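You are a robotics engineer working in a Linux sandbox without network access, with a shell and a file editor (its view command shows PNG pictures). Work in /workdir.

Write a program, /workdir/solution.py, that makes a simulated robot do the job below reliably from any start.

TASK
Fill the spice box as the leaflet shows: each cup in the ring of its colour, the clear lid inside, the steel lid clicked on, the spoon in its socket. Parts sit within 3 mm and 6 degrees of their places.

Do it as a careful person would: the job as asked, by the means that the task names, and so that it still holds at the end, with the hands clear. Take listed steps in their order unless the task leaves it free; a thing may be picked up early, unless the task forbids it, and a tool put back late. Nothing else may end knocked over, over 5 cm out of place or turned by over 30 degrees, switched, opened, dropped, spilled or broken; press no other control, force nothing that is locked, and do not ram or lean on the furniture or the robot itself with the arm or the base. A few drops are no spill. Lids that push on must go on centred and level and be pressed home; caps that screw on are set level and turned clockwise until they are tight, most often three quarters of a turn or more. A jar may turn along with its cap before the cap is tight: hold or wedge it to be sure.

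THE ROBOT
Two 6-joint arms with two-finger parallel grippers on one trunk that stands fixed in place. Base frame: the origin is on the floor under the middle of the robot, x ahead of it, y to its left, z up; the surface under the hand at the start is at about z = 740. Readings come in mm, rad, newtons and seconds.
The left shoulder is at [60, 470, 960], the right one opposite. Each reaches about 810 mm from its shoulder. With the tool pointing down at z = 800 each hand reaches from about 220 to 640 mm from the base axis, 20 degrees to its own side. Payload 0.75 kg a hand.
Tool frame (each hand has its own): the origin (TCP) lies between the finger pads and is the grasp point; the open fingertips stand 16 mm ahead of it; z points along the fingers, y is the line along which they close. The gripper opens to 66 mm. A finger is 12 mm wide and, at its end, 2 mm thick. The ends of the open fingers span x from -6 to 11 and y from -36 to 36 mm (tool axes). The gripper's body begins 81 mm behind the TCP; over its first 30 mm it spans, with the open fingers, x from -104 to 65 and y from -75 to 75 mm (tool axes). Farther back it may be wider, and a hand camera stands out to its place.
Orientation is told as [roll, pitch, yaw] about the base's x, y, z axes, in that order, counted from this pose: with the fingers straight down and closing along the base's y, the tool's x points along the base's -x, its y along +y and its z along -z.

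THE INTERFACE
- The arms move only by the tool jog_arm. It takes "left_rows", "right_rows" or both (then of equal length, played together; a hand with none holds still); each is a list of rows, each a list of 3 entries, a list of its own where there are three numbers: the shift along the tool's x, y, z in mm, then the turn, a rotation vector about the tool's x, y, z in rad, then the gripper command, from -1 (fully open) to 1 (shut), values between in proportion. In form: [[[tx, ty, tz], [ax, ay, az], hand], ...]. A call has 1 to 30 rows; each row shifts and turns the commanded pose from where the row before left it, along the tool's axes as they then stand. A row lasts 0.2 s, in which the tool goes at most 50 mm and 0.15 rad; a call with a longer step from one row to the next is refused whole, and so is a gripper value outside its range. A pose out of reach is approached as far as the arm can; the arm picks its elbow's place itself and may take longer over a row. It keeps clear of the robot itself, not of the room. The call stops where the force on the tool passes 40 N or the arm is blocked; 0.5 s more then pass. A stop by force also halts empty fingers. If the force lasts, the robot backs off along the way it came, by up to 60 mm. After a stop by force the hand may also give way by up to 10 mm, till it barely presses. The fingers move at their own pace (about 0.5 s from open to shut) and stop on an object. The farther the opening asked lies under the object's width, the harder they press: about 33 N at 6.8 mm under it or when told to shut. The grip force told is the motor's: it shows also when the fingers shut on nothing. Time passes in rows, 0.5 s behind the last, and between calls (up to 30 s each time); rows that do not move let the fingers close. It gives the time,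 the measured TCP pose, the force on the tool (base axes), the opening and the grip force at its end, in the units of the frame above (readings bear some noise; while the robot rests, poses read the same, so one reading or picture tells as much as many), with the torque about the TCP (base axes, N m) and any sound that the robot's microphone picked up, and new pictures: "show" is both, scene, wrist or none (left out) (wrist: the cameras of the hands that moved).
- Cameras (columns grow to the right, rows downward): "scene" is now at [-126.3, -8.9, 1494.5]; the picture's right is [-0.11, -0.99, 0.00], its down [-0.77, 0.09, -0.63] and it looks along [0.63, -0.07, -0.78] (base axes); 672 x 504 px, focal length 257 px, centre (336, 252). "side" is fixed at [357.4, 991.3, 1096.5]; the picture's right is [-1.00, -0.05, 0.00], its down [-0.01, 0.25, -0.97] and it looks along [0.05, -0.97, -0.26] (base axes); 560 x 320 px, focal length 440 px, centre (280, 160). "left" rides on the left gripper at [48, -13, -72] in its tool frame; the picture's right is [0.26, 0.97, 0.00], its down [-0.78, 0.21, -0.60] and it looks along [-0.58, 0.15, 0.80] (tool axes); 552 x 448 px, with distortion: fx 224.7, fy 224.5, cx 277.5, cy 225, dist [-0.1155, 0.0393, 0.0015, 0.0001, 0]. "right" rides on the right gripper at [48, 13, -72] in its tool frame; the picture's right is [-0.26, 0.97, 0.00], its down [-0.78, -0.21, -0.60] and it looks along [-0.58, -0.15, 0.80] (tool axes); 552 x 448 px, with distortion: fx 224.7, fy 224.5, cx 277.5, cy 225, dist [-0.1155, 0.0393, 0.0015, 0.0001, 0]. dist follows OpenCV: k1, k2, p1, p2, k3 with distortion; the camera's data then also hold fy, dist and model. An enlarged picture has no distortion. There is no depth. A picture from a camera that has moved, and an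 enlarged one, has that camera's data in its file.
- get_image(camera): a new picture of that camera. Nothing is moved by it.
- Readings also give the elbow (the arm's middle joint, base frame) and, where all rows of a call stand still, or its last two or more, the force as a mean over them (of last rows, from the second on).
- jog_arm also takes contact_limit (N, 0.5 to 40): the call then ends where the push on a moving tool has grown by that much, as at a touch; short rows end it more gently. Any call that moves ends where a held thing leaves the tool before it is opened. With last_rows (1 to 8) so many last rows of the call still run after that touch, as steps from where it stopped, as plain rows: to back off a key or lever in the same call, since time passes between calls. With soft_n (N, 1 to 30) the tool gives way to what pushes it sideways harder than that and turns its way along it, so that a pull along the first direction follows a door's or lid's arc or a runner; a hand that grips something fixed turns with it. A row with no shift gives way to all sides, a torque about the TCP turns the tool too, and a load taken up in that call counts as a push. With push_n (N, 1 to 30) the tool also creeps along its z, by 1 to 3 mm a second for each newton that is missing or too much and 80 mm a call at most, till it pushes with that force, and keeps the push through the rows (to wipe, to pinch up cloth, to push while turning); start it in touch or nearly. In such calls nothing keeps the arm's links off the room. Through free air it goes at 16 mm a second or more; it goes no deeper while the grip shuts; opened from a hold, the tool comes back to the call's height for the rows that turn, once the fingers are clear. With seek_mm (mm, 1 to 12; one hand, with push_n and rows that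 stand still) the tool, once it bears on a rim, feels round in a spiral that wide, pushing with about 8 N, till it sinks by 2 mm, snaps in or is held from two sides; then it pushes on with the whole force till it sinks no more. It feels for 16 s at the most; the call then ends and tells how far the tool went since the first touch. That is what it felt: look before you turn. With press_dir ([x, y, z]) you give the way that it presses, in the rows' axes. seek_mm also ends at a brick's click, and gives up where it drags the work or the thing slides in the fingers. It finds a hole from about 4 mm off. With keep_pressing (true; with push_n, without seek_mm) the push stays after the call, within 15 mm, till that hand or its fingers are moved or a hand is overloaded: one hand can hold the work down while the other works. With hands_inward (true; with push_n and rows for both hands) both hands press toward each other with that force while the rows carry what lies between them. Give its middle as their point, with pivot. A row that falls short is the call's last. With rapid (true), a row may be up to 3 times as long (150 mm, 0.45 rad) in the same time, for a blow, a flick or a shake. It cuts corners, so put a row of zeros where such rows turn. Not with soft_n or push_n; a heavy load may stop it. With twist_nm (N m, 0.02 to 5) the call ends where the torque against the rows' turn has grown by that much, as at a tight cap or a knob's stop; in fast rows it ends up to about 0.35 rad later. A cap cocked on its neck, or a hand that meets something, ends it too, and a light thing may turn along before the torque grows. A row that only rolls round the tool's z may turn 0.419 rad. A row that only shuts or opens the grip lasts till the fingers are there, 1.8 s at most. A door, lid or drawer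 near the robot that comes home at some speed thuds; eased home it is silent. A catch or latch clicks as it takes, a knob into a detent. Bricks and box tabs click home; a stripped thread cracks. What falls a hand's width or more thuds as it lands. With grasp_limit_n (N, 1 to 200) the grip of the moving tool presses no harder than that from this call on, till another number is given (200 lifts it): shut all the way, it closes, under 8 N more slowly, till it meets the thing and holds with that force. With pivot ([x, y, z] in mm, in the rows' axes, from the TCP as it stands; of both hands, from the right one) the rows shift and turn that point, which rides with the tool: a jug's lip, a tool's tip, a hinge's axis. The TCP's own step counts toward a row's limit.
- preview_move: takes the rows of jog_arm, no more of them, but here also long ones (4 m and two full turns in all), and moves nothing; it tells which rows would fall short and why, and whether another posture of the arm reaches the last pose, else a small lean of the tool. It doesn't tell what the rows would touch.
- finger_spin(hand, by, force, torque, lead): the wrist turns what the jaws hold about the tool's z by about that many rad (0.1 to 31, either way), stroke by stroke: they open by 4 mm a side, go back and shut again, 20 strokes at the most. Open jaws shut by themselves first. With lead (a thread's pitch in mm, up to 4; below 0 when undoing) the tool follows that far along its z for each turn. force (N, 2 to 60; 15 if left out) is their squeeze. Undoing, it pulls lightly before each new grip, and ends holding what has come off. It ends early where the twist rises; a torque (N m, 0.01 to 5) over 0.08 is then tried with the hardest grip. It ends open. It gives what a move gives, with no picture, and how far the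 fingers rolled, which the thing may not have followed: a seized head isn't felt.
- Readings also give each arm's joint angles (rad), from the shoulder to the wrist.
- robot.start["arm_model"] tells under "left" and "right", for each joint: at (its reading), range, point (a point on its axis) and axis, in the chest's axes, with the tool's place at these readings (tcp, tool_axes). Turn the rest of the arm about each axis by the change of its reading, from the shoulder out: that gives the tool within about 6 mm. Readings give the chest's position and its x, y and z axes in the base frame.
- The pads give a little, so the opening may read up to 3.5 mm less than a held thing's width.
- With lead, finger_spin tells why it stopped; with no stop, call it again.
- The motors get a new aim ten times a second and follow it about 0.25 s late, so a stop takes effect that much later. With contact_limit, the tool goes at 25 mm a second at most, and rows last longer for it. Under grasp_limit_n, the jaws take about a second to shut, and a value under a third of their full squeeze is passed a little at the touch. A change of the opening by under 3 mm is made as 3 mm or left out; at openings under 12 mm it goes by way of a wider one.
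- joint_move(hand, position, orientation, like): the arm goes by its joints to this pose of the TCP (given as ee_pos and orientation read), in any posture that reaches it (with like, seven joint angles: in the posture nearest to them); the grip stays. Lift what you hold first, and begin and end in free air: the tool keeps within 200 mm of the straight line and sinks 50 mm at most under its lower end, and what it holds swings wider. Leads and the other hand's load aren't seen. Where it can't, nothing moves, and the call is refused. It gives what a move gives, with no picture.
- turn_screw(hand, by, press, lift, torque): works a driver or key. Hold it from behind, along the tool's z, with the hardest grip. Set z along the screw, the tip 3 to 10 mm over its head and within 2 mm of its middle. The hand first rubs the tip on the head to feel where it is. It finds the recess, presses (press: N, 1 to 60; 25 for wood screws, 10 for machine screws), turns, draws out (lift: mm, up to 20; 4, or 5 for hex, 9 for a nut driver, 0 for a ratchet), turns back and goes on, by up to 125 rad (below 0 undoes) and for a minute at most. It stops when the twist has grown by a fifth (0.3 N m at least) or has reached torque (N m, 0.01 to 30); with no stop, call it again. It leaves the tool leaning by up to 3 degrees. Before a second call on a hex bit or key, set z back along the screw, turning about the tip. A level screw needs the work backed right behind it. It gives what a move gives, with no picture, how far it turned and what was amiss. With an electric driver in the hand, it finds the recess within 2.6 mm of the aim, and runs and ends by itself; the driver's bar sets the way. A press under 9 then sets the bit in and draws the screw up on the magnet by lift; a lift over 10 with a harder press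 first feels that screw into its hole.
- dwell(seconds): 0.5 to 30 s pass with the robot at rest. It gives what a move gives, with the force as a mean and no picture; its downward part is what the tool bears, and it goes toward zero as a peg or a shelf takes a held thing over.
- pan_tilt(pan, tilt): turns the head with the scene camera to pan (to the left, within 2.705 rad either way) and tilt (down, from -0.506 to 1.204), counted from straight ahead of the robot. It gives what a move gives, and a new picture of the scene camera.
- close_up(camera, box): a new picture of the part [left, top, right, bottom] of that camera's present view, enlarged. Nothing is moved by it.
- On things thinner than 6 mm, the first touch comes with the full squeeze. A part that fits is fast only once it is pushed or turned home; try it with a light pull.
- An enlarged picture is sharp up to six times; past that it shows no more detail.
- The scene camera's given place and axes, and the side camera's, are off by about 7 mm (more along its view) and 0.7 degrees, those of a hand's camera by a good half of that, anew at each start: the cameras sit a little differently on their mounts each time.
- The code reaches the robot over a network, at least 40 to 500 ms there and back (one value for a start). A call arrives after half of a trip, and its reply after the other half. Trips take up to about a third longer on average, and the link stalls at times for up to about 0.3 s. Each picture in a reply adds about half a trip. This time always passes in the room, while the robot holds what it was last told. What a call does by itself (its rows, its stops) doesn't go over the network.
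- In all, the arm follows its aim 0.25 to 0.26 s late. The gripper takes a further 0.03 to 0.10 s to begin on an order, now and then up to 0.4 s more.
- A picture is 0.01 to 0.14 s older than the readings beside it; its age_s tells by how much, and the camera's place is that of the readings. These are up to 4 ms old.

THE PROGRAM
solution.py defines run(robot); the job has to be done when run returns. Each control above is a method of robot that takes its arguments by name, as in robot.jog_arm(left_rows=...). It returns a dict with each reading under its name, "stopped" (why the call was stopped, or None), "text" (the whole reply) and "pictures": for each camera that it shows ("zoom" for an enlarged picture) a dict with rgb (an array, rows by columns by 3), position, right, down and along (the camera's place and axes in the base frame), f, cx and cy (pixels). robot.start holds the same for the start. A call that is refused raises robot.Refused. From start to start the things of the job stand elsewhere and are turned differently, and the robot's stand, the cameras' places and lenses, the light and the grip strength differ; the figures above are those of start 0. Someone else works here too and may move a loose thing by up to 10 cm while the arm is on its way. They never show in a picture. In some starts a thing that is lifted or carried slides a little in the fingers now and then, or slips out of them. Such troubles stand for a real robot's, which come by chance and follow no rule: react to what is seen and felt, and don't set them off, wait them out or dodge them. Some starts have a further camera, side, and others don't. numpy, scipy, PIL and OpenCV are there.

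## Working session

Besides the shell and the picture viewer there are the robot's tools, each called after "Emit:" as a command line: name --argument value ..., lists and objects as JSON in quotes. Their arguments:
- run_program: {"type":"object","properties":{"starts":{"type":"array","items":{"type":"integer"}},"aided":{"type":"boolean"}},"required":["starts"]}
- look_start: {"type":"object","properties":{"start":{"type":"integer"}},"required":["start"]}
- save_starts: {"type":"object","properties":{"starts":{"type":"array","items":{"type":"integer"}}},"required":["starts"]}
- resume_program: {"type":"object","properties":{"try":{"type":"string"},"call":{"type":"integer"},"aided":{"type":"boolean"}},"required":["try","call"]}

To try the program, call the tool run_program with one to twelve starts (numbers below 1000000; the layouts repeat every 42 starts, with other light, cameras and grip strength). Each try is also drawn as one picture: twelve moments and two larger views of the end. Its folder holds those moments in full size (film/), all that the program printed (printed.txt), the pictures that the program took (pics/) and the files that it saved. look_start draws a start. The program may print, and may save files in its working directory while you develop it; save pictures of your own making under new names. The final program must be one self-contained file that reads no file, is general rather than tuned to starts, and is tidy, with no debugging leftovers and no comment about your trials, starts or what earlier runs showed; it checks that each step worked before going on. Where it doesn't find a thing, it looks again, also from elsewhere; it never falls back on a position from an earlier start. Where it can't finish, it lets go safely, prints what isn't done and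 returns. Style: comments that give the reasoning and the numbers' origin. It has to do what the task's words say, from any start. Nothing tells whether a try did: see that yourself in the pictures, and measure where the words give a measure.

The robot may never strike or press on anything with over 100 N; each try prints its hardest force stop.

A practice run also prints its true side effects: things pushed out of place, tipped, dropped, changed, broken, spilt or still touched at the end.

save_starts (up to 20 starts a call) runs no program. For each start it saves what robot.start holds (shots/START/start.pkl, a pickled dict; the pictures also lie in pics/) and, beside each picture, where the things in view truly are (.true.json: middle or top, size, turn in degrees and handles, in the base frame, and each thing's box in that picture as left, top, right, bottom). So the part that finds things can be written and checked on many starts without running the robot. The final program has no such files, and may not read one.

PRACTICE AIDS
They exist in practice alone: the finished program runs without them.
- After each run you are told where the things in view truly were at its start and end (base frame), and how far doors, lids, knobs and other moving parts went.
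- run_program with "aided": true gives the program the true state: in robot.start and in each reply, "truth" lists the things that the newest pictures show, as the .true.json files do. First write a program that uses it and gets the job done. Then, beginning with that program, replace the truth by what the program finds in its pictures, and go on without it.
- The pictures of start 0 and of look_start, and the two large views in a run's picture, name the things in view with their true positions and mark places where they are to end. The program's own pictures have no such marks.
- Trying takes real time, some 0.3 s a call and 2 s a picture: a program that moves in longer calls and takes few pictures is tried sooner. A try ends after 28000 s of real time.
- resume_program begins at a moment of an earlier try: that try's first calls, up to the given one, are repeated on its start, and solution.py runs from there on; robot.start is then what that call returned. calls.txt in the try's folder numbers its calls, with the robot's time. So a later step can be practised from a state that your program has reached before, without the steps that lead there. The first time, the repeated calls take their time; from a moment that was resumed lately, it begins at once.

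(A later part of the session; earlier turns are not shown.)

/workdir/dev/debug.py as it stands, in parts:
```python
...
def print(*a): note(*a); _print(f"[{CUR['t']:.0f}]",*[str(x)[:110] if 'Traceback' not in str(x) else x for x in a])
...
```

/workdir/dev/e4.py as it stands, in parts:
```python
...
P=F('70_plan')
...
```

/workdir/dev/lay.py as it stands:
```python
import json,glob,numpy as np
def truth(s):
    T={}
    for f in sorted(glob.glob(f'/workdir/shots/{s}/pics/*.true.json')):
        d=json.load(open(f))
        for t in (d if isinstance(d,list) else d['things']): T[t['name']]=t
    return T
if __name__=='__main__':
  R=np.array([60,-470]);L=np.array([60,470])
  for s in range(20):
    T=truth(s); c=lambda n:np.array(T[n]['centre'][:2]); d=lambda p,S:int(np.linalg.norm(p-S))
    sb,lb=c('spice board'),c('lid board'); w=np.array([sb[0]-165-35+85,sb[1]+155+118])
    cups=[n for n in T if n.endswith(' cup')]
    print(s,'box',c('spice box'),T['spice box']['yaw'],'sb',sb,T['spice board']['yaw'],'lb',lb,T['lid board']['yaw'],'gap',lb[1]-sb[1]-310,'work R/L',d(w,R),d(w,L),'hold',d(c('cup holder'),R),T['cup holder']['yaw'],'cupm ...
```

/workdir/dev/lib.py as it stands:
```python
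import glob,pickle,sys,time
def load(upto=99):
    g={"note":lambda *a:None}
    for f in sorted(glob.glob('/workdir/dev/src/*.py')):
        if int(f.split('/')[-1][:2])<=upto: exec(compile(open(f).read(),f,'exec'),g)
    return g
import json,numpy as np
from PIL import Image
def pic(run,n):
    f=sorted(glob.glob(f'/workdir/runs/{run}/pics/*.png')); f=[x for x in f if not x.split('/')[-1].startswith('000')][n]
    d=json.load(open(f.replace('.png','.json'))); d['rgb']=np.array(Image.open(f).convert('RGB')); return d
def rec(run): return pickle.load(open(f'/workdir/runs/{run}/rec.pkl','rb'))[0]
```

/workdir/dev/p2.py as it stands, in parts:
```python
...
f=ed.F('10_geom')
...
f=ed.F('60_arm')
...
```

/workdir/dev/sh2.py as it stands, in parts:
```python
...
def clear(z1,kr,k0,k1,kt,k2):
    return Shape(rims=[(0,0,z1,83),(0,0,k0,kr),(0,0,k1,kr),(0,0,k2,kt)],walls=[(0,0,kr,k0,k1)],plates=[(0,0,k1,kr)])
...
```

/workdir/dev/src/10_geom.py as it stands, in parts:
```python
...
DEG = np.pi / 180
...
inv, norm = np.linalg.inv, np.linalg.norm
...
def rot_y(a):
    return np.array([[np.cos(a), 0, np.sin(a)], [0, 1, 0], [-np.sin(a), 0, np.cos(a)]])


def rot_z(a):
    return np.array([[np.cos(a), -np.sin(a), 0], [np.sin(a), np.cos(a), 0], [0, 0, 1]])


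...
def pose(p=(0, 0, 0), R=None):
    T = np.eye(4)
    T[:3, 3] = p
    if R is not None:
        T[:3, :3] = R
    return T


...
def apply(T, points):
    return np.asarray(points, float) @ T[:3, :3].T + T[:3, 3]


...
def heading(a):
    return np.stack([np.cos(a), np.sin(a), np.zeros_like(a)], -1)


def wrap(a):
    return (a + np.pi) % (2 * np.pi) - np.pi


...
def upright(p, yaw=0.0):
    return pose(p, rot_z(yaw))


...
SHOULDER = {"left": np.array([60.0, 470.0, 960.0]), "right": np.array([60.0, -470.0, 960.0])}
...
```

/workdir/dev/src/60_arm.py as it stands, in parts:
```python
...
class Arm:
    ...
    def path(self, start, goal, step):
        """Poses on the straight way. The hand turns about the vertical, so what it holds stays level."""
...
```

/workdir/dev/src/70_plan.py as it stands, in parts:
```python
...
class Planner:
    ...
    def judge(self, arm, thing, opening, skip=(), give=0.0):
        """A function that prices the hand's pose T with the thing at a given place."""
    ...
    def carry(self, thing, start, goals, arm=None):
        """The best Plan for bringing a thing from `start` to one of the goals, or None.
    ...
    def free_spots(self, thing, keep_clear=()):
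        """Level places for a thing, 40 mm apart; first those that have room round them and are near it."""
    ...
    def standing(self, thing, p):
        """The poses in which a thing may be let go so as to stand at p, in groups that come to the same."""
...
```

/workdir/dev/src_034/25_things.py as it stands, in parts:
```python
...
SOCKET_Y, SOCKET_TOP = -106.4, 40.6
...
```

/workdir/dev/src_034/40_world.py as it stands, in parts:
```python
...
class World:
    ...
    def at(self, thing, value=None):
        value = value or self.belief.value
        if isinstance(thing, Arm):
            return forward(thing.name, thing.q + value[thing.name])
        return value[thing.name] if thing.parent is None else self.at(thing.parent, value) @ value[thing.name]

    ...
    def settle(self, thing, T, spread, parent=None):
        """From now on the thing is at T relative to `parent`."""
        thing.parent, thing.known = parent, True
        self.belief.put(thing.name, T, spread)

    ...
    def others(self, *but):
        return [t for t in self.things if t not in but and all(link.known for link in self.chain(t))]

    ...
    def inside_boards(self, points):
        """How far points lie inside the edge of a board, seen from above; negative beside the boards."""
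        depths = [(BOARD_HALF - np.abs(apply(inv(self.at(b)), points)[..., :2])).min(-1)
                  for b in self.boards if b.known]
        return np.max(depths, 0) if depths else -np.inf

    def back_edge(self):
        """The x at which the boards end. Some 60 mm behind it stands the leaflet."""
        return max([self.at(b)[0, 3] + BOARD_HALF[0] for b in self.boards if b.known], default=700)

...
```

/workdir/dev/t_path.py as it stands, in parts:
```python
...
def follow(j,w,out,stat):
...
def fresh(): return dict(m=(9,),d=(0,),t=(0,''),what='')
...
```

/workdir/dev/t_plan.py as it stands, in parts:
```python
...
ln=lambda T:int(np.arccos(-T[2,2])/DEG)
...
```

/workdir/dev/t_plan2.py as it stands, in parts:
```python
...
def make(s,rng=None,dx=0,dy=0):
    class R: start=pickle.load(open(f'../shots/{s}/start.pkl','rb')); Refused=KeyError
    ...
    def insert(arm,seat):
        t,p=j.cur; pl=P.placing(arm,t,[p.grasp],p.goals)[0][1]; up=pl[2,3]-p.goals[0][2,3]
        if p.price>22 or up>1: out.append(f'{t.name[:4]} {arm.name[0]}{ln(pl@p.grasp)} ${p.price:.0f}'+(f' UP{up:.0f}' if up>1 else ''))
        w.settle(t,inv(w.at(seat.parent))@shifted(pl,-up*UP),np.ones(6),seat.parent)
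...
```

View /workdir/runs/036_start207/film.png

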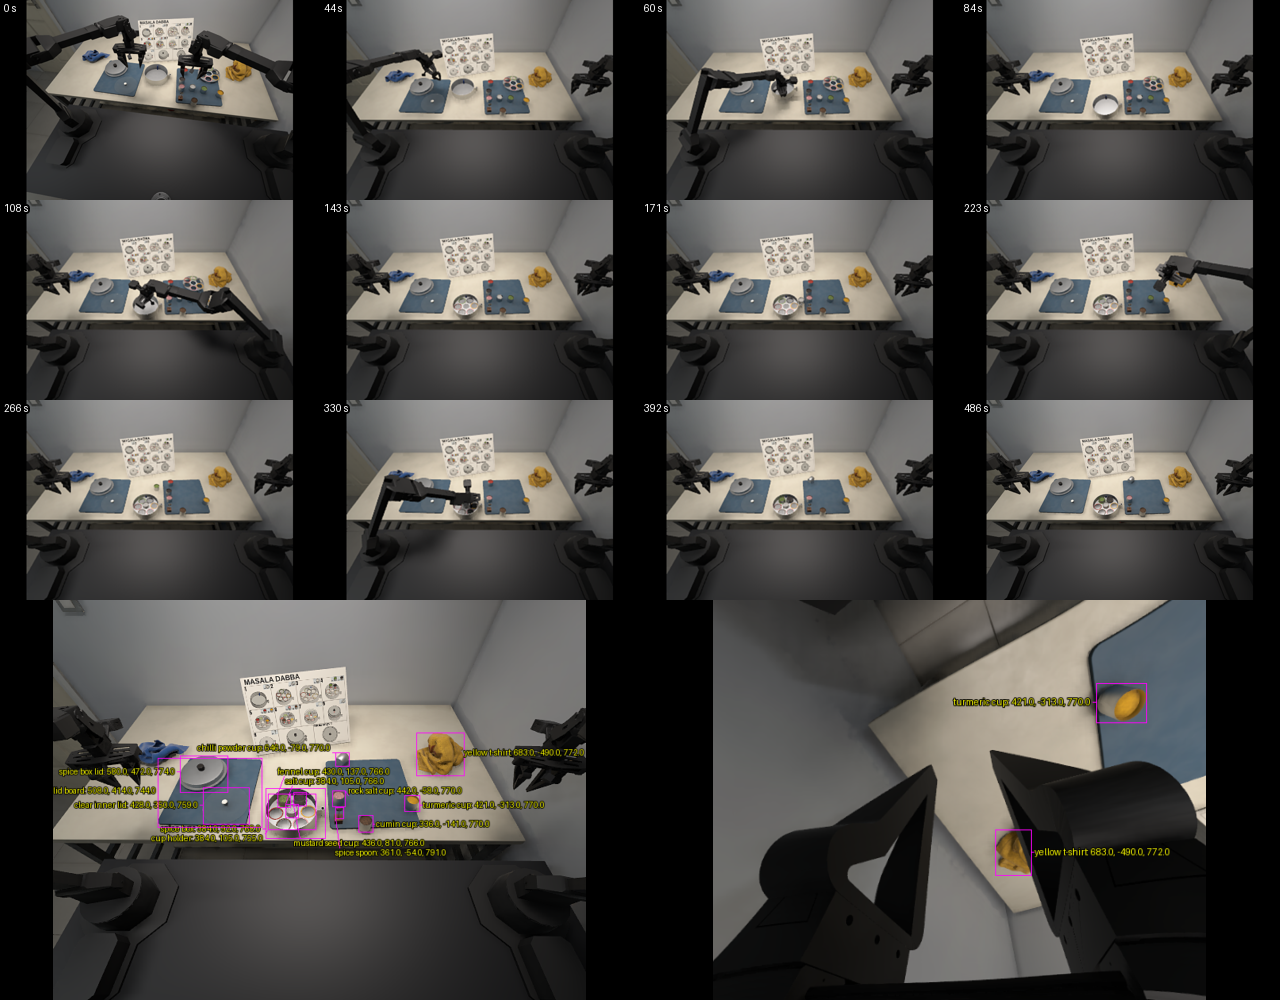

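```bash
cd /workdir/dev; cat > /tmp/s207.py <<'EOF'
import sys; sys.path.insert(0,'/workdir/dev')
from t_plan2 import *
for seed in range(4):
    j,w=make(39,np.random.default_rng(seed)); P=j.plan
    w.settle(w.box,upright((383,105,740),4*DEG),np.ones(6))
    for t in [w.holder]+w.cups[:3]: w.settle(t,j.seats[t].pose,np.ones(6),j.seats[t].parent)
    c=w.cups[3]; w.settle(c,upright((646+3*seed,-79+3*seed,749)),np.ones(6)); r=w.arms['right']
    pr=P.judge(r,c,56); ok=[(round(pr(w.at(c)@G,w.at(c))),ln(G)) for G in P.hold[c].grasps if pr(w.at(c)@G,w.at(c))<np.inf]
    print(ok)
    goals=j.goals(c)
    for k,p in enumerate(P.free_spots(c)[:60]):
        th=P.standing(c,p)[0]; f=P.carry(c,w.at(c),th); s=P.carry(c,th[0],goals)
        if seed==0 or f and s: print(k,p,f and round(f.price),s and (round(s.price),s.arm.name[0],ln(s.grasp)),end=' ; ')
    print()
EOF
OMP_NUM_THREADS=1 python3 /tmp/s207.py
```

```text
[(10, 37), (10, 44), (9, 37), (10, 37), (9, 44), (11, 44), (11, 37), (11, 44), (11, 37), (10, 44), (12, 44)]
0 [631. -74. 749.] 17 (27, 'r', 37) ; 1 [ 631. -119.  749.] 15 (25, 'r', 37) ; 2 [586. -74. 749.] 15 (24, 'r', 37) ; 3 [ 586. -119.  749.] 15 (24, 'r', 37) ; 4 [ 631. -164.  749.] 14 (24, 'r', 37) ; 5 [ 586. -164.  749.] 15 (24, 'r', 37) ; 6 [541. -89. 749.] 15 (24, 'r', 37) ; 7 [646.  31. 740.] None None ; 8 [ 541. -134.  749.] 15 (24, 'r', 37) ; 9 [601.  31. 740.] None (24, 'l', 37) ; 10 [ 631. -209.  749.] 15 (24, 'r', 37) ; 11 [541.  16. 740.] 19 (17, 'l', 29) ; 12 [ 586. -209.  749.] 15 (24, 'r', 37) ; 13 [ 541. -179.  749.] 15 (25, 'r', 37) ; 14 [646.  76. 740.] None (25, 'l', 37) ; 15 [571.  61. 740.] None (16, 'l', 25) ; 16 [ 496. -149.  749.] 15 (25, 'r', 37) ; 17 [ 631. -254.  749.] 15 (24, 'r', 37) ; 18 [601.  91. 740.] None (15, 'l', 30) ; 19 [ 541.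 -224.  749.] 15 (25, 'r', 37) ; 20 [ 586. -254.  749.] 15 (25, 'r', 37) ; 21 [ 496. -194.  749.] 15 (25, 'r', 37) ; 22 [646. 121. 740.] None (18, 'l', 30) ; 23 [556. 106. 740.] None (11, 'l', 18) ; 24 [ 451. -164.  749.] 15 (25, 'r', 37) ; 25 [ 541. -269.  749.] 15 (25, 'r', 37) ; 26 [ 496. -239.  749.] 15 (25, 'r', 37) ; 27 [601. 136. 740.] None (13, 'l', 18) ; 28 [ 451. -209.  749.] 16 (25, 'r', 37) ; 29 [646. 166. 740.] None (15, 'l', 30) ; 30 [556. 151. 740.] None (8, 'l', 7) ; 31 [601. 181. 740.] None (11, 'l', 18) ; 32 [556. 196. 740.] None (6, 'l', 7) ; 33 [646. 211. 740.] None (14, 'l', 25) ; 34 [ 406. -209.  749.] 16 (26, 'r', 37) ; 35 [511. 211. 740.] None (6, 'l', 7) ; 36 [ 511. -299.  749.] 15 (25, 'r', 37) ; 37 [526.  61. 740.] 23 (12, 'l', 18) ; 38 [631. 286. 749.] None (10, 'l', 18) ; 39 [586. 286. 749.] None (6, 'l', 7) ; 40 [496.  16. 740.] 19 (13, 'l', 18) ; 41 [ 376. -239.  749.] 16 (26, 'r', 37) ; 42 [ 421. -134.  749.] 15 (25, 'r', 37) ; 43 [ 496. -104.  749.] 15 (25, 'r', 37) ; 44 [511. 166. 740.] None (6, 'l', 7) ; 45 [511. -59. 749.] 16 (26, 'r', 37) ; 46 [391. 511. 749.] None (6, 'l', 7) ; 47 [631. 331. 749.] None (9, 'l', 10) ; 48 [421. 541. 749.] None (6, 'l', 7) ; 49 [571. 331. 749.] None (6, 'l', 7) ; 50 [466. 211. 740.] None (6, 'l', 10) ; 51 [ 451. -254.  749.] 16 (25, 'r', 37) ; 52 [436. 496. 749.] None (6, 'l', 7) ; 53 [511. 121. 740.] None (8, 'l', 7) ; 54 [ 391. -164.  749.] 16 (25, 'r', 37) ; 55 [ 391. -104.  749.] 16 (27, 'r', 37) ; 56 [376. 466. 749.] None (6, 'l', 7) ; 57 [541. 301. 749.] None (6, 'l', 7) ; 58 [421. 226. 740.] None (6, 'l', 7) ; 59 [346. 226. 740.] None (6, 'l', 7) ; 
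[(10, 44), (10, 37), (10, 37), (9, 44), (11, 44), (12, 37), (11, 44), (11, 37), (11, 44), (12, 44), (15, 51)]
0 [631. -74. 749.] 18 (27, 'r', 37) ; 1 [ 631. -119.  749.] 16 (25, 'r', 37) ; 2 [586. -74. 749.] 15 (24, 'r', 37) ; 3 [ 586. -119.  749.] 15 (24, 'r', 37) ; 4 [ 631. -164.  749.] 15 (24, 'r', 37) ; 6 [ 586. -164.  749.] 15 (24, 'r', 37) ; 7 [541. -89. 749.] 15 (24, 'r', 37) ; 9 [ 541. -134.  749.] 15 (24, 'r', 37) ; 10 [ 631. -209.  749.] 15 (24, 'r', 37) ; 11 [556.  31. 740.] 20 (17, 'l', 29) ; 12 [ 586. -209.  749.] 15 (24, 'r', 37) ; 13 [ 541. -179.  749.] 15 (25, 'r', 37) ; 16 [ 496. -149.  749.] 16 (25, 'r', 37) ; 18 [ 631. -254.  749.] 15 (24, 'r', 37) ; 19 [ 541. -224.  749.] 16 (25, 'r', 37) ; 20 [ 586. -254.  749.] 15 (25, 'r', 37) ; 21 [ 496. -194.  749.] 16 (25, 'r', 37) ; 24 [ 451. -164.  749.] 16 (25, 'r', 37) ; 26 [ 541. -269.  749.] 16 (25, 'r', 37) ; 27 [ 496. -239.  749.] 16 (25, 'r', 37) ; 28 [ 451. -209.  749.] 16 (25, 'r', 37) ; 32 [511.  16. 740.] 19 (13, 'l', 18) ; 36 [ 406. -209.  749.] 17 (26, 'r', 37) ; 37 [ 511. -299.  749.] 16 (25, 'r', 37) ; 40 [ 376. -239.  749.] 17 (26, 'r', 37) ; 41 [ 421. -134.  749.] 16 (25, 'r', 37) ; 42 [ 496. -104.  749.] 16 (25, 'r', 37) ; 44 [511. -59. 749.] 16 (26, 'r', 37) ; 48 [511.  61. 740.] 23 (11, 'l', 7) ; 51 [ 451. -254.  749.] 16 (25, 'r', 37) ; 55 [ 391. -164.  749.] 16 (25, 'r', 37) ; 58 [ 391. -104.  749.] 17 (27, 'r', 37) ; 
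[(11, 44), (10, 37), (10, 44), (12, 44), (12, 37), (13, 44)]
0 [631. -74. 749.] 19 (27, 'r', 37) ; 1 [ 631. -119.  749.] 16 (25, 'r', 37) ; 2 [586. -74. 749.] 17 (25, 'r', 37) ; 3 [ 586. -119.  749.] 16 (24, 'r', 37) ; 4 [ 631. -164.  749.] 16 (24, 'r', 37) ; 6 [541. -89. 749.] 16 (24, 'r', 37) ; 7 [ 586. -164.  749.] 16 (24, 'r', 37) ; 9 [ 541. -134.  749.] 16 (25, 'r', 37) ; 10 [ 631. -209.  749.] 16 (24, 'r', 37) ; 11 [556.  31. 740.] 21 (17, 'l', 25) ; 13 [ 586. -209.  749.] 16 (24, 'r', 37) ; 14 [ 541. -179.  749.] 16 (25, 'r', 37) ; 16 [ 496. -149.  749.] 16 (25, 'r', 37) ; 18 [ 631. -254.  749.] 16 (24, 'r', 37) ; 19 [ 541. -224.  749.] 16 (25, 'r', 37) ; 20 [ 586. -254.  749.] 16 (25, 'r', 37) ; 22 [ 496. -194.  749.] 16 (25, 'r', 37) ; 25 [ 451. -164.  749.] 17 (25, 'r', 37) ; 26 [ 541. -269.  749.] 16 (25, 'r', 37) ; 27 [ 496. -239.  749.] 16 (25, 'r', 37) ; 29 [ 451. -209.  749.] 17 (25, 'r', 37) ; 32 [511.  16. 740.] 20 (13, 'l', 18) ; 36 [ 406. -209.  749.] 17 (26, 'r', 37) ; 37 [ 511. -299.  749.] 17 (25, 'r', 37) ; 40 [ 376. -239.  749.] 17 (26, 'r', 37) ; 41 [ 421. -134.  749.] 16 (25, 'r', 37) ; 42 [ 496. -104.  749.] 16 (25, 'r', 37) ; 44 [511. -59. 749.] 17 (26, 'r', 37) ; 48 [511.  61. 740.] 24 (11, 'l', 7) ; 51 [ 451. -254.  749.] 17 (25, 'r', 37) ; 55 [ 391. -164.  749.] 17 (25, 'r', 37) ; 58 [ 391. -104.  749.] 18 (27, 'r', 37) ; 
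[(10, 44), (10, 44), (12, 44)]
11 [556.  31. 740.] 24 (17, 'l', 25) ; 32 [511.  16. 740.] 24 (13, 'l', 18) ; 41 [ 421. -134.  749.] 18 (39, 'l', 37) ; 44 [511. -59. 749.] 18 (26, 'l', 37) ; 58 [ 391. -104.  749.] 19 (30, 'l', 37) ; 
```

```bash
cd /workdir/runs/036_start207; ls pics | tail -12 | tr '\n' ' '; python3 - <<'EOF'
import glob,json,numpy as np
from PIL import Image
fs=sorted(glob.glob('pics/*.png')); print(len(fs))
out=[]
for f in fs[::-1]:
    d=json.load(open(f.replace('.png','.json')))
    if d['f']>1200 and d['position'][2]>1400:
        X=np.array([646,-79,770])-d['position']; u=d['cx']+d['f']*X@d['right']/(X@d['along']); v=d['cy']+d['f']*X@d['down']/(X@d['along'])
        if 50<u<620 and 50<v<450: out.append(f)
print(out[:3]); Image.open(out[0]).save('/tmp/ch.png')
EOF
grep -n . printed.txt | head -3; awk '{print $1,$2,$4}' calls.txt | sed -n '150,231p' | tr '\n' ';'
```

```text
262_zoom.json 262_zoom.png 264_zoom.json 264_zoom.png 265_zoom.json 265_zoom.png 266_zoom.json 266_zoom.png 267_zoom.json 267_zoom.png 268_zoom.json 268_zoom.png 99
['pics/243_zoom.png']
1:Trouble: stopped in row 9 (right hand): the held thing left the tool.
2:Trouble: stopped in row 6 (right hand): the held thing left the tool.
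3:Trouble: no hand can bring the chilli nearer to its place.
150 284.9 close_up;151 285.4 get_image;152 286.9 jog_arm;153 287.9 jog_arm;154 289.4 jog_arm;155 290.4 jog_arm;156 291.5 jog_arm;157 292.5 jog_arm;158 294.5 jog_arm;159 295.9 jog_arm;160 297.6 jog_arm;161 301.4 jog_arm;162 301.6 close_up;163 301.8 close_up;164 302.1 close_up;165 310.5 jog_arm;166 310.6 get_image;167 313.0 jog_arm;168 313.1 close_up;169 314.7 jog_arm;170 315.8 jog_arm;171 317.2 jog_arm;172 317.4 close_up;173 320.6 jog_arm;174 320.7 close_up;175 321.2 get_image;176 322.8 jog_arm;177 323.8 jog_arm;178 325.2 jog_arm;179 326.3 jog_arm;180 328.4 jog_arm;181 329.4 jog_arm;182 330.5 jog_arm;183 331.5 jog_arm;184 332.6 jog_arm;185 333.6 jog_arm;186 334.7 jog_arm;187 336.3 jog_arm;188 340.6 jog_arm;189 340.7 close_up;190 340.9 close_up;191 341.2 close_up;192 350.0 jog_arm;193 350.1 get_image;194 351.7 jog_arm;195 351.9 close_up;196 353.3 jog_arm;197 354.3 jog_arm;198 355.6 jog_arm;199 356.6 jog_arm;200 357.6 jog_arm;201 358.7 jog_arm;202 360.1 jog_arm;203 360.2 close_up;204 363.1 jog_arm;205 364.4 jog_arm;206 369.1 jog_arm;207 369.2 close_up;208 369.4 close_up;209 369.7 close_up;210 392.0 close_up;211 408.3 close_up;212 408.6 close_up;213 408.8 close_up;214 421.0 close_up;215 421.2 close_up;216 421.4 close_up;217 434.6 close_up;218 434.8 close_up;219 435.0 close_up;220 446.4 close_up;221 446.6 close_up;222 446.9 close_up;223 459.6 close_up;224 459.9 close_up;225 460.1 close_up;226 472.0 close_up;227 472.2 close_up;228 472.5 close_up;229 485.3 close_up;230 485.5 close_up;231 485.7 close_up;
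```

View /tmp/ch.png

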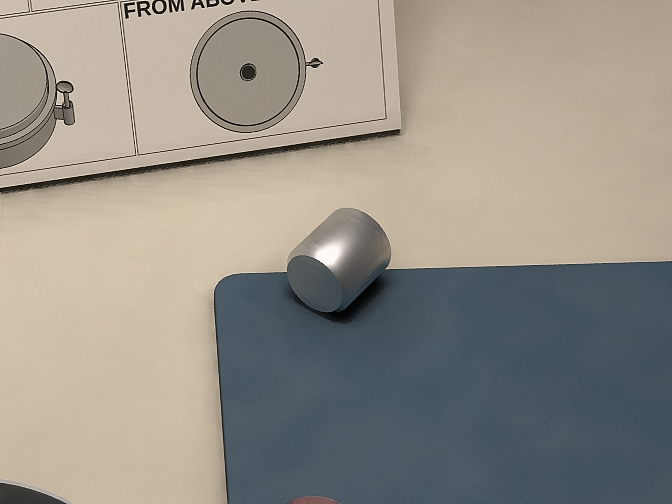

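```bash
cd /workdir/dev; cat > t_plan4.py <<'EOF'
# a cup lies at a random place near its way to the box; usage: t_plan4.py FROM TO
from t_path import *
for seed in range(int(sys.argv[1]),int(sys.argv[2])):
    rng=np.random.default_rng(seed); s=int(rng.integers(42)); j,w=make(s,rng); out=[]; t0=time.time(); st=fresh()
    victim=w.cups[rng.integers(7)]; adv=j.advance; state={'done':False}
    class Done(Exception): pass
    def advance(thing):
        if thing is not victim and state['done']: raise Done
        if thing is victim and not state['done']:
            state['done']=True; out.clear(); a=w.at(victim)[:3,3]; b=w.at(w.box)[:3,3]
            for k in range(300):
                p=a+(b-a)*rng.uniform(0,.7)+rng.uniform(0,170)*heading(np.float64(rng.uniform(0,7))); d=w.inside_boards(p)
                if -21<d<3 or p[0]<w.table_edge+10 or p[0]>w.back_edge()+25: continue
                if any(norm((w.at(o)[:3,3]-p)[:2])<o.radius+25 for o in w.others(victim,*w.boards) if o.parent is None): continue
                if norm((apply(w.at(w.box),(0,SOCKET_Y,0))-p)[:2])<32: continue
                p[2]=740+9*(d>0)+21; az=rng.uniform(0,2*np.pi); R=rot_z(az)@rot_y(np.pi/2)
                w.settle(victim,pose(p-R@victim.middle,R),np.ones(6)); r=p-SHOULDER['right']
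                out.append(f'{victim.name[:4]} {p[:2]} d{norm(r[:2]):.0f} off{wrap(az-np.arctan2(r[1],r[0]))/DEG:.0f}'); break
        return adv(thing)
    j.advance=advance
    try: ok=follow(j,w,out,st)
    except Done: ok=True
    print(seed,s,'ok' if ok else 'FAIL','|'.join(dict.fromkeys(o[:40] for o in out if o[:2]!='pu')),f"m{st['m'][0]:.2f}q{st['m'][1]} s{st['d'][0]:.1f}",f'{time.time()-t0:.0f}s',flush=True)
EOF
export OMP_NUM_THREADS=1; timeout 570 python3 t_plan4.py 0 30 > /tmp/a0.txt 2>&1 &  timeout 570 python3 t_plan4.py 30 60 > /tmp/a1.txt 2>&1; wait; cat /tmp/a0.txt /tmp/a1.txt | wc -l;  cat /tmp/a0.txt /tmp/a1.txt | cut -c1-170
```

```text
60
0 35 ok turm [320. -46.] d497 off94|via turm r37>32 [ 506. -150.]t20 m0.16q1 s0.3 3s
1 19 ok chil [ 545. -213.] d549 off67|via chil r21>48 [ 551. -270.]t20 m0.09q1 s0.2 3s
2 35 ok fenn [ 400. -242.] d410 off-46|via fenn r37>32 [ 401. -255.]t20 m0.15q1 s0.3 3s
3 34 ok salt [525. -75.] d611 off62|via salt r17>17 [ 536. -248.]t90|via salt r37>32 [ 536. -255.]t20 m0.12q1 s0.3 14s
4 30 ok cumi [386. -69.] d517 off75|via cumi r14>56 [ 416. -115.]t20 m0.21q1 s0.3 6s
5 28 ok rock [ 587. -162.] d610 off111|via rock r21>48 [ 571. -251.]t20 m0.08q1 s0.3 3s
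6 18 ok chil [ 478. -128.] d541 off5|via chil r1>1 [ 480. -161.]t90|via chil r37>32 [ 491. -180.]t20 m0.07q1 s0.3 13s
7 39 ok turm [ 348. -242.] d368 off-40|via turm r37>32 [ 376. -239.]t20 m0.10q1 s0.3 9s
8 30 ok must [ 444. -177.] d483 off-164|via must r14>56 [ 461. -160.]t20 m0.10q4 s0.4 3s
9 17 ok cumi [ 468. -165.] d510 off77|via cumi r30>39 [ 476. -180.]t20 m0.08q1 s0.3 5s
10 32 FAIL cumi [523. -52.] d624 off10|TROUBLE no hand can bring the cumin near m0.20q1 s0.3 22s
11 5 ok salt [ 410. -141.] d480 off-162|via salt r21>48 [ 431. -190.]t20 m0.19q1 s0.3 3s
12 25 ok fenn [ 325. -300.] d315 off136|via fenn r47>25 [ 371. -270.]t20 m0.22q1 s0.3 3s
13 37 ok cumi [ 411. -144.] d479 off-50|via cumi r47>25 [ 401. -193.]t20 m0.12q1 s0.3 4s
14 6 ok rock [ 409. -168.] d462 off158|via rock r14>56 [ 446. -180.]t20 m0.09q1 s0.3 14s
15 39 ok turm [ 381. -223.] d405 off-58|via turm r37>32 [ 376. -239.]t20 m0.07q1 s0.3 9s
16 22 ok chil [480. 110.] d716 off88|via chil l6>6 [532. 106.]t90|via chil l30>39 [521. 155.]t20 m0.14q1 s0.3 15s
17 31 ok rock [ 430. -184.] d468 off125|via rock r21>48 [ 386. -225.]t20 m0.19q1 s0.3 3s
18 37 FAIL must [609. -49.] d692 off-132|TROUBLE no hand can bring the mustard ne m0.23q1 s0.3 25s
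19 24 ok must [ 418. -197.] d450 off119|via must r14>56 [ 431. -210.]t20 m0.22q1 s0.3 3s
20 37 ok fenn [ 395. -303.] d374 off-94|via fenn r37>32 [ 386. -283.]t20 m0.25q1 s0.3 3s
21 12 ok rock [ 474. -258.] d466 off53|via rock r30>39 [ 466. -285.]t20 m0.16q1 s0.3 4s
22 32 ok must [ 540. -174.] d564 off120|via must r30>39 [ 511. -199.]t20 m0.11q1 s0.3 4s
23 1 ok turm [ 336. -264.] d345 off158|via turm r6>6 [ 386. -268.]t90|via turm r37>32 [ 386. -290.]t20 m0.21q1 s0.4 20s
24 16 FAIL must [529. -57.] d625 off78|TROUBLE no hand can bring the mustard ne m0.10q1 s0.3 37s
25 21 ok fenn [ 387. -155.] d454 off171|via fenn r10>10 [ 401. -248.]t90|via fenn r37>32 [ 401. -270.]t20 m0.19q1 s0.3 16s
26 36 ok chil [544. -32.] d653 off156|via chil r30>39 [ 571. -100.]t20 m0.15q1 s0.3 3s
27 0 ok turm [ 406. -212.] d432 off126|via turm r14>56 [ 431. -230.]t20 m0.17q1 s0.3 4s
28 27 ok rock [300. -44.] d489 off19|via rock l30>39 [296. -65.]t20 m0.20q1 s0.3 5s
29 39 ok salt [486.  19.] d648 off-66|via salt l17>17 [530. 162.]t90|via salt l30>39 [541. 181.]t20 m0.17q1 s0.3 11s
30 4 ok fenn [ 477. -226.] d483 off-170|via fenn r1>1 [ 481. -258.]t90|via fenn r37>32 [ 481. -280.]t20 m0.08q1 s0.3 13s
31 23 ok cumi [ 379. -118.] d476 off55|via cumi r1>1 [ 401. -174.]t90|via cumi r37>32 [ 401. -195.]t20 m0.16q1 s0.3 25s
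32 36 ok fenn [ 465. -139.] d523 off45|via fenn r17>17 [ 488. -205.]t90|via fenn r37>32 [ 481. -220.]t20 m0.12q1 s0.3 16s
33 36 ok chil [585. -93.] d646 off-106|via chil r47>44 [ 571. -100.]t0 m0.05q1 s0.3 3s
34 2 ok salt [ 457. -173.] d496 off106|via salt r14>56 [ 571. -290.]t20 m0.27q1 s0.3 2s
35 4 ok must [577. -99.] d636 off174|via must r21>48 [ 631. -205.]t20 m0.14q1 s0.3 3s
36 16 ok fenn [ 454. -174.] d492 off-123|via fenn r1>1 [ 512. -250.]t90|via fenn r30>39 [ 516. -284.]t20 m0.12q1 s0.3 17s
37 6 ok turm [ 423. -236.] d432 off79|via turm r37>32 [ 431. -255.]t20 m0.10q1 s0.3 12s
38 10 ok chil [ 431. -230.] d442 off-168|via chil r14>56 [ 446. -212.]t20 m-0.00q4 s0.5 3s
39 41 ok chil [ 528. -138.] d574 off168|via chil r21>48 [ 551. -138.]t20 m0.15q1 s0.3 2s
40 23 ok rock [266. -68.] d452 off132|via rock r1>1 [ 416. -174.]t90|via rock r37>32 [ 416. -195.]t20 m0.12q1 s0.3 16s
41 27 ok cumi [ 277. -262.] d300 off-123|via cumi r37>32 [ 311. -260.]t20 m0.20q1 s0.3 5s
42 3 ok rock [ 577. -205.] d581 off43|via rock r10>10 [ 510. -199.]t90|via rock r37>32 [ 506. -218.]t20 m0.23q1 s0.3 14s
43 21 ok turm [ 403. -282.] d391 off83|via turm r21>48 [ 416. -300.]t20 m0.13q4 s0.3 3s
44 28 ok salt [ 568. -123.] d615 off-107|via salt r47>25 [ 571. -161.]t20 m0.17q1 s0.3 2s
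45 38 FAIL turm [ 304. -371.] d263 off-5|TROUBLE no hand can bring the turmeric n m0.28q1 s0.3 62s
46 21 ok cumi [ 482. -157.] d526 off29|via cumi r14>56 [ 476. -180.]t20 m0.13q1 s0.3 4s
47 4 ok rock [ 618. -131.] d653 off38|via rock r33>33 [ 537. -194.]t90|via rock r30>39 [ 541. -190.]t20 m0.05q1 s0.3 12s
48 5 FAIL must [426. -33.] d570 off-169|TROUBLE no hand can bring the mustard ne m0.16q1 s0.3 40s
49 1 ok must [ 375. -249.] d384 off-28|via must r46>23 [ 386. -290.]t20 m0.04q4 s0.2 4s
50 32 ok rock [587. 214.] d863 off156|via rock l37>32 [601. 206.]t20 m0.15q1 s0.3 4s
51 16 ok cumi [568. -47.] d661 off36|via cumi r33>33 [ 527. -168.]t90|via cumi r14>56 [ 531. -164.]t20 m0.06q4 s0.3 14s
52 40 ok turm [ 426. -252.] d426 off145|via turm r21>48 [ 416. -285.]t20 m0.13q4 s0.3 3s
53 31 ok salt [ 432. -140.] d497 off-79|via salt r14>56 [ 491. -315.]t20 m0.24q1 s0.3 3s
54 13 ok fenn [ 514. -286.] d489 off18|via fenn r14>56 [ 566. -343.]t20 m0.26q1 s0.3 2s
55 40 ok rock [ 394. -135.] d473 off167|via rock r14>56 [ 371. -225.]t20 m0.16q5 s0.3 23s
56 15 FAIL rock [601. -66.] d675 off89|TROUBLE no hand can bring the rock salt  m0.17q1 s0.3 46s
57 2 ok turm [ 421. -245.] d425 off-6|via turm r30>39 [ 466. -290.]t20 m0.13q4 s0.3 3s
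58 21 ok must [293. -42.] d487 off-82|via must l10>10 [277. 116.]t90|via must l21>48 [296. 105.]t20 m0.14q1 s0.3 17s
59 33 ok turm [ 502. -151.] d545 off52|via turm r14>56 [ 516. -165.]t20 m0.18q1 s0.3 6s
```

```bash
cd /workdir; cmp solution.py dev/good035.py && echo same; wc -l solution.py; ls dev dev/src; ls runs | tail -15
```

```text
same
2035 solution.py
dev:
a.txt
a1.pkl
a1.py
a2.py
a3.py
a4.py
a5.py
a6.py
a7.py
b.txt
base0.py
batch.py
body2.pkl
build.sh
cl.py
ctl0.py
debug.py
e1.py
e2.py
e3.py
e4.py
e5.py
e6.py
e7.py
e8.py
ed.py
f15.png
f6.png
good016.py
good019.py
good025.py
good035.py
h1.py
kin0.py
lay.py
lib.py
m.png
mkdrop.py
mont.py
n1.py
n2.py
n3.py
n4.py
n5.py
n6.py
n7.py
p1.py
p2.py
p3.py
p4.py
p5.py
p6.py
par.sh
rp.py
runs.txt
scn.py
sh1.py
sh2.py
sh3.py
sh4.py
sh5.py
sl.py
sp_m.py
src
src_019
src_025
src_034
t_board.py
t_fall.py
t_hand.py
t_head.py
t_head2.py
t_home.py
t_inbox.py
t_path.py
t_plan.py
t_plan2.py
t_plan3.py
t_plan4.py
t_scan.py
t_side.py
t_side2.py
t_sp1.py
t_sp2.py
t_spn.py
t_surv.py
t_tint.py
vis0.py
x_body.py
x_drop.py
x_fall.py
x_inbox.py
x_shots.py
x_spoon.py

dev/src:
00_head.py
10_geom.py
20_shape.py
25_things.py
30_fit.py
40_world.py
50_survey.py
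60_arm.py
70_plan.py
80_job.py
035_start59
035_start64
035_start72
036_start200
036_start201
036_start202
036_start203
036_start204
036_start205
036_start206
036_start207
036_start208
036_start209
036_start210
036_start211
```

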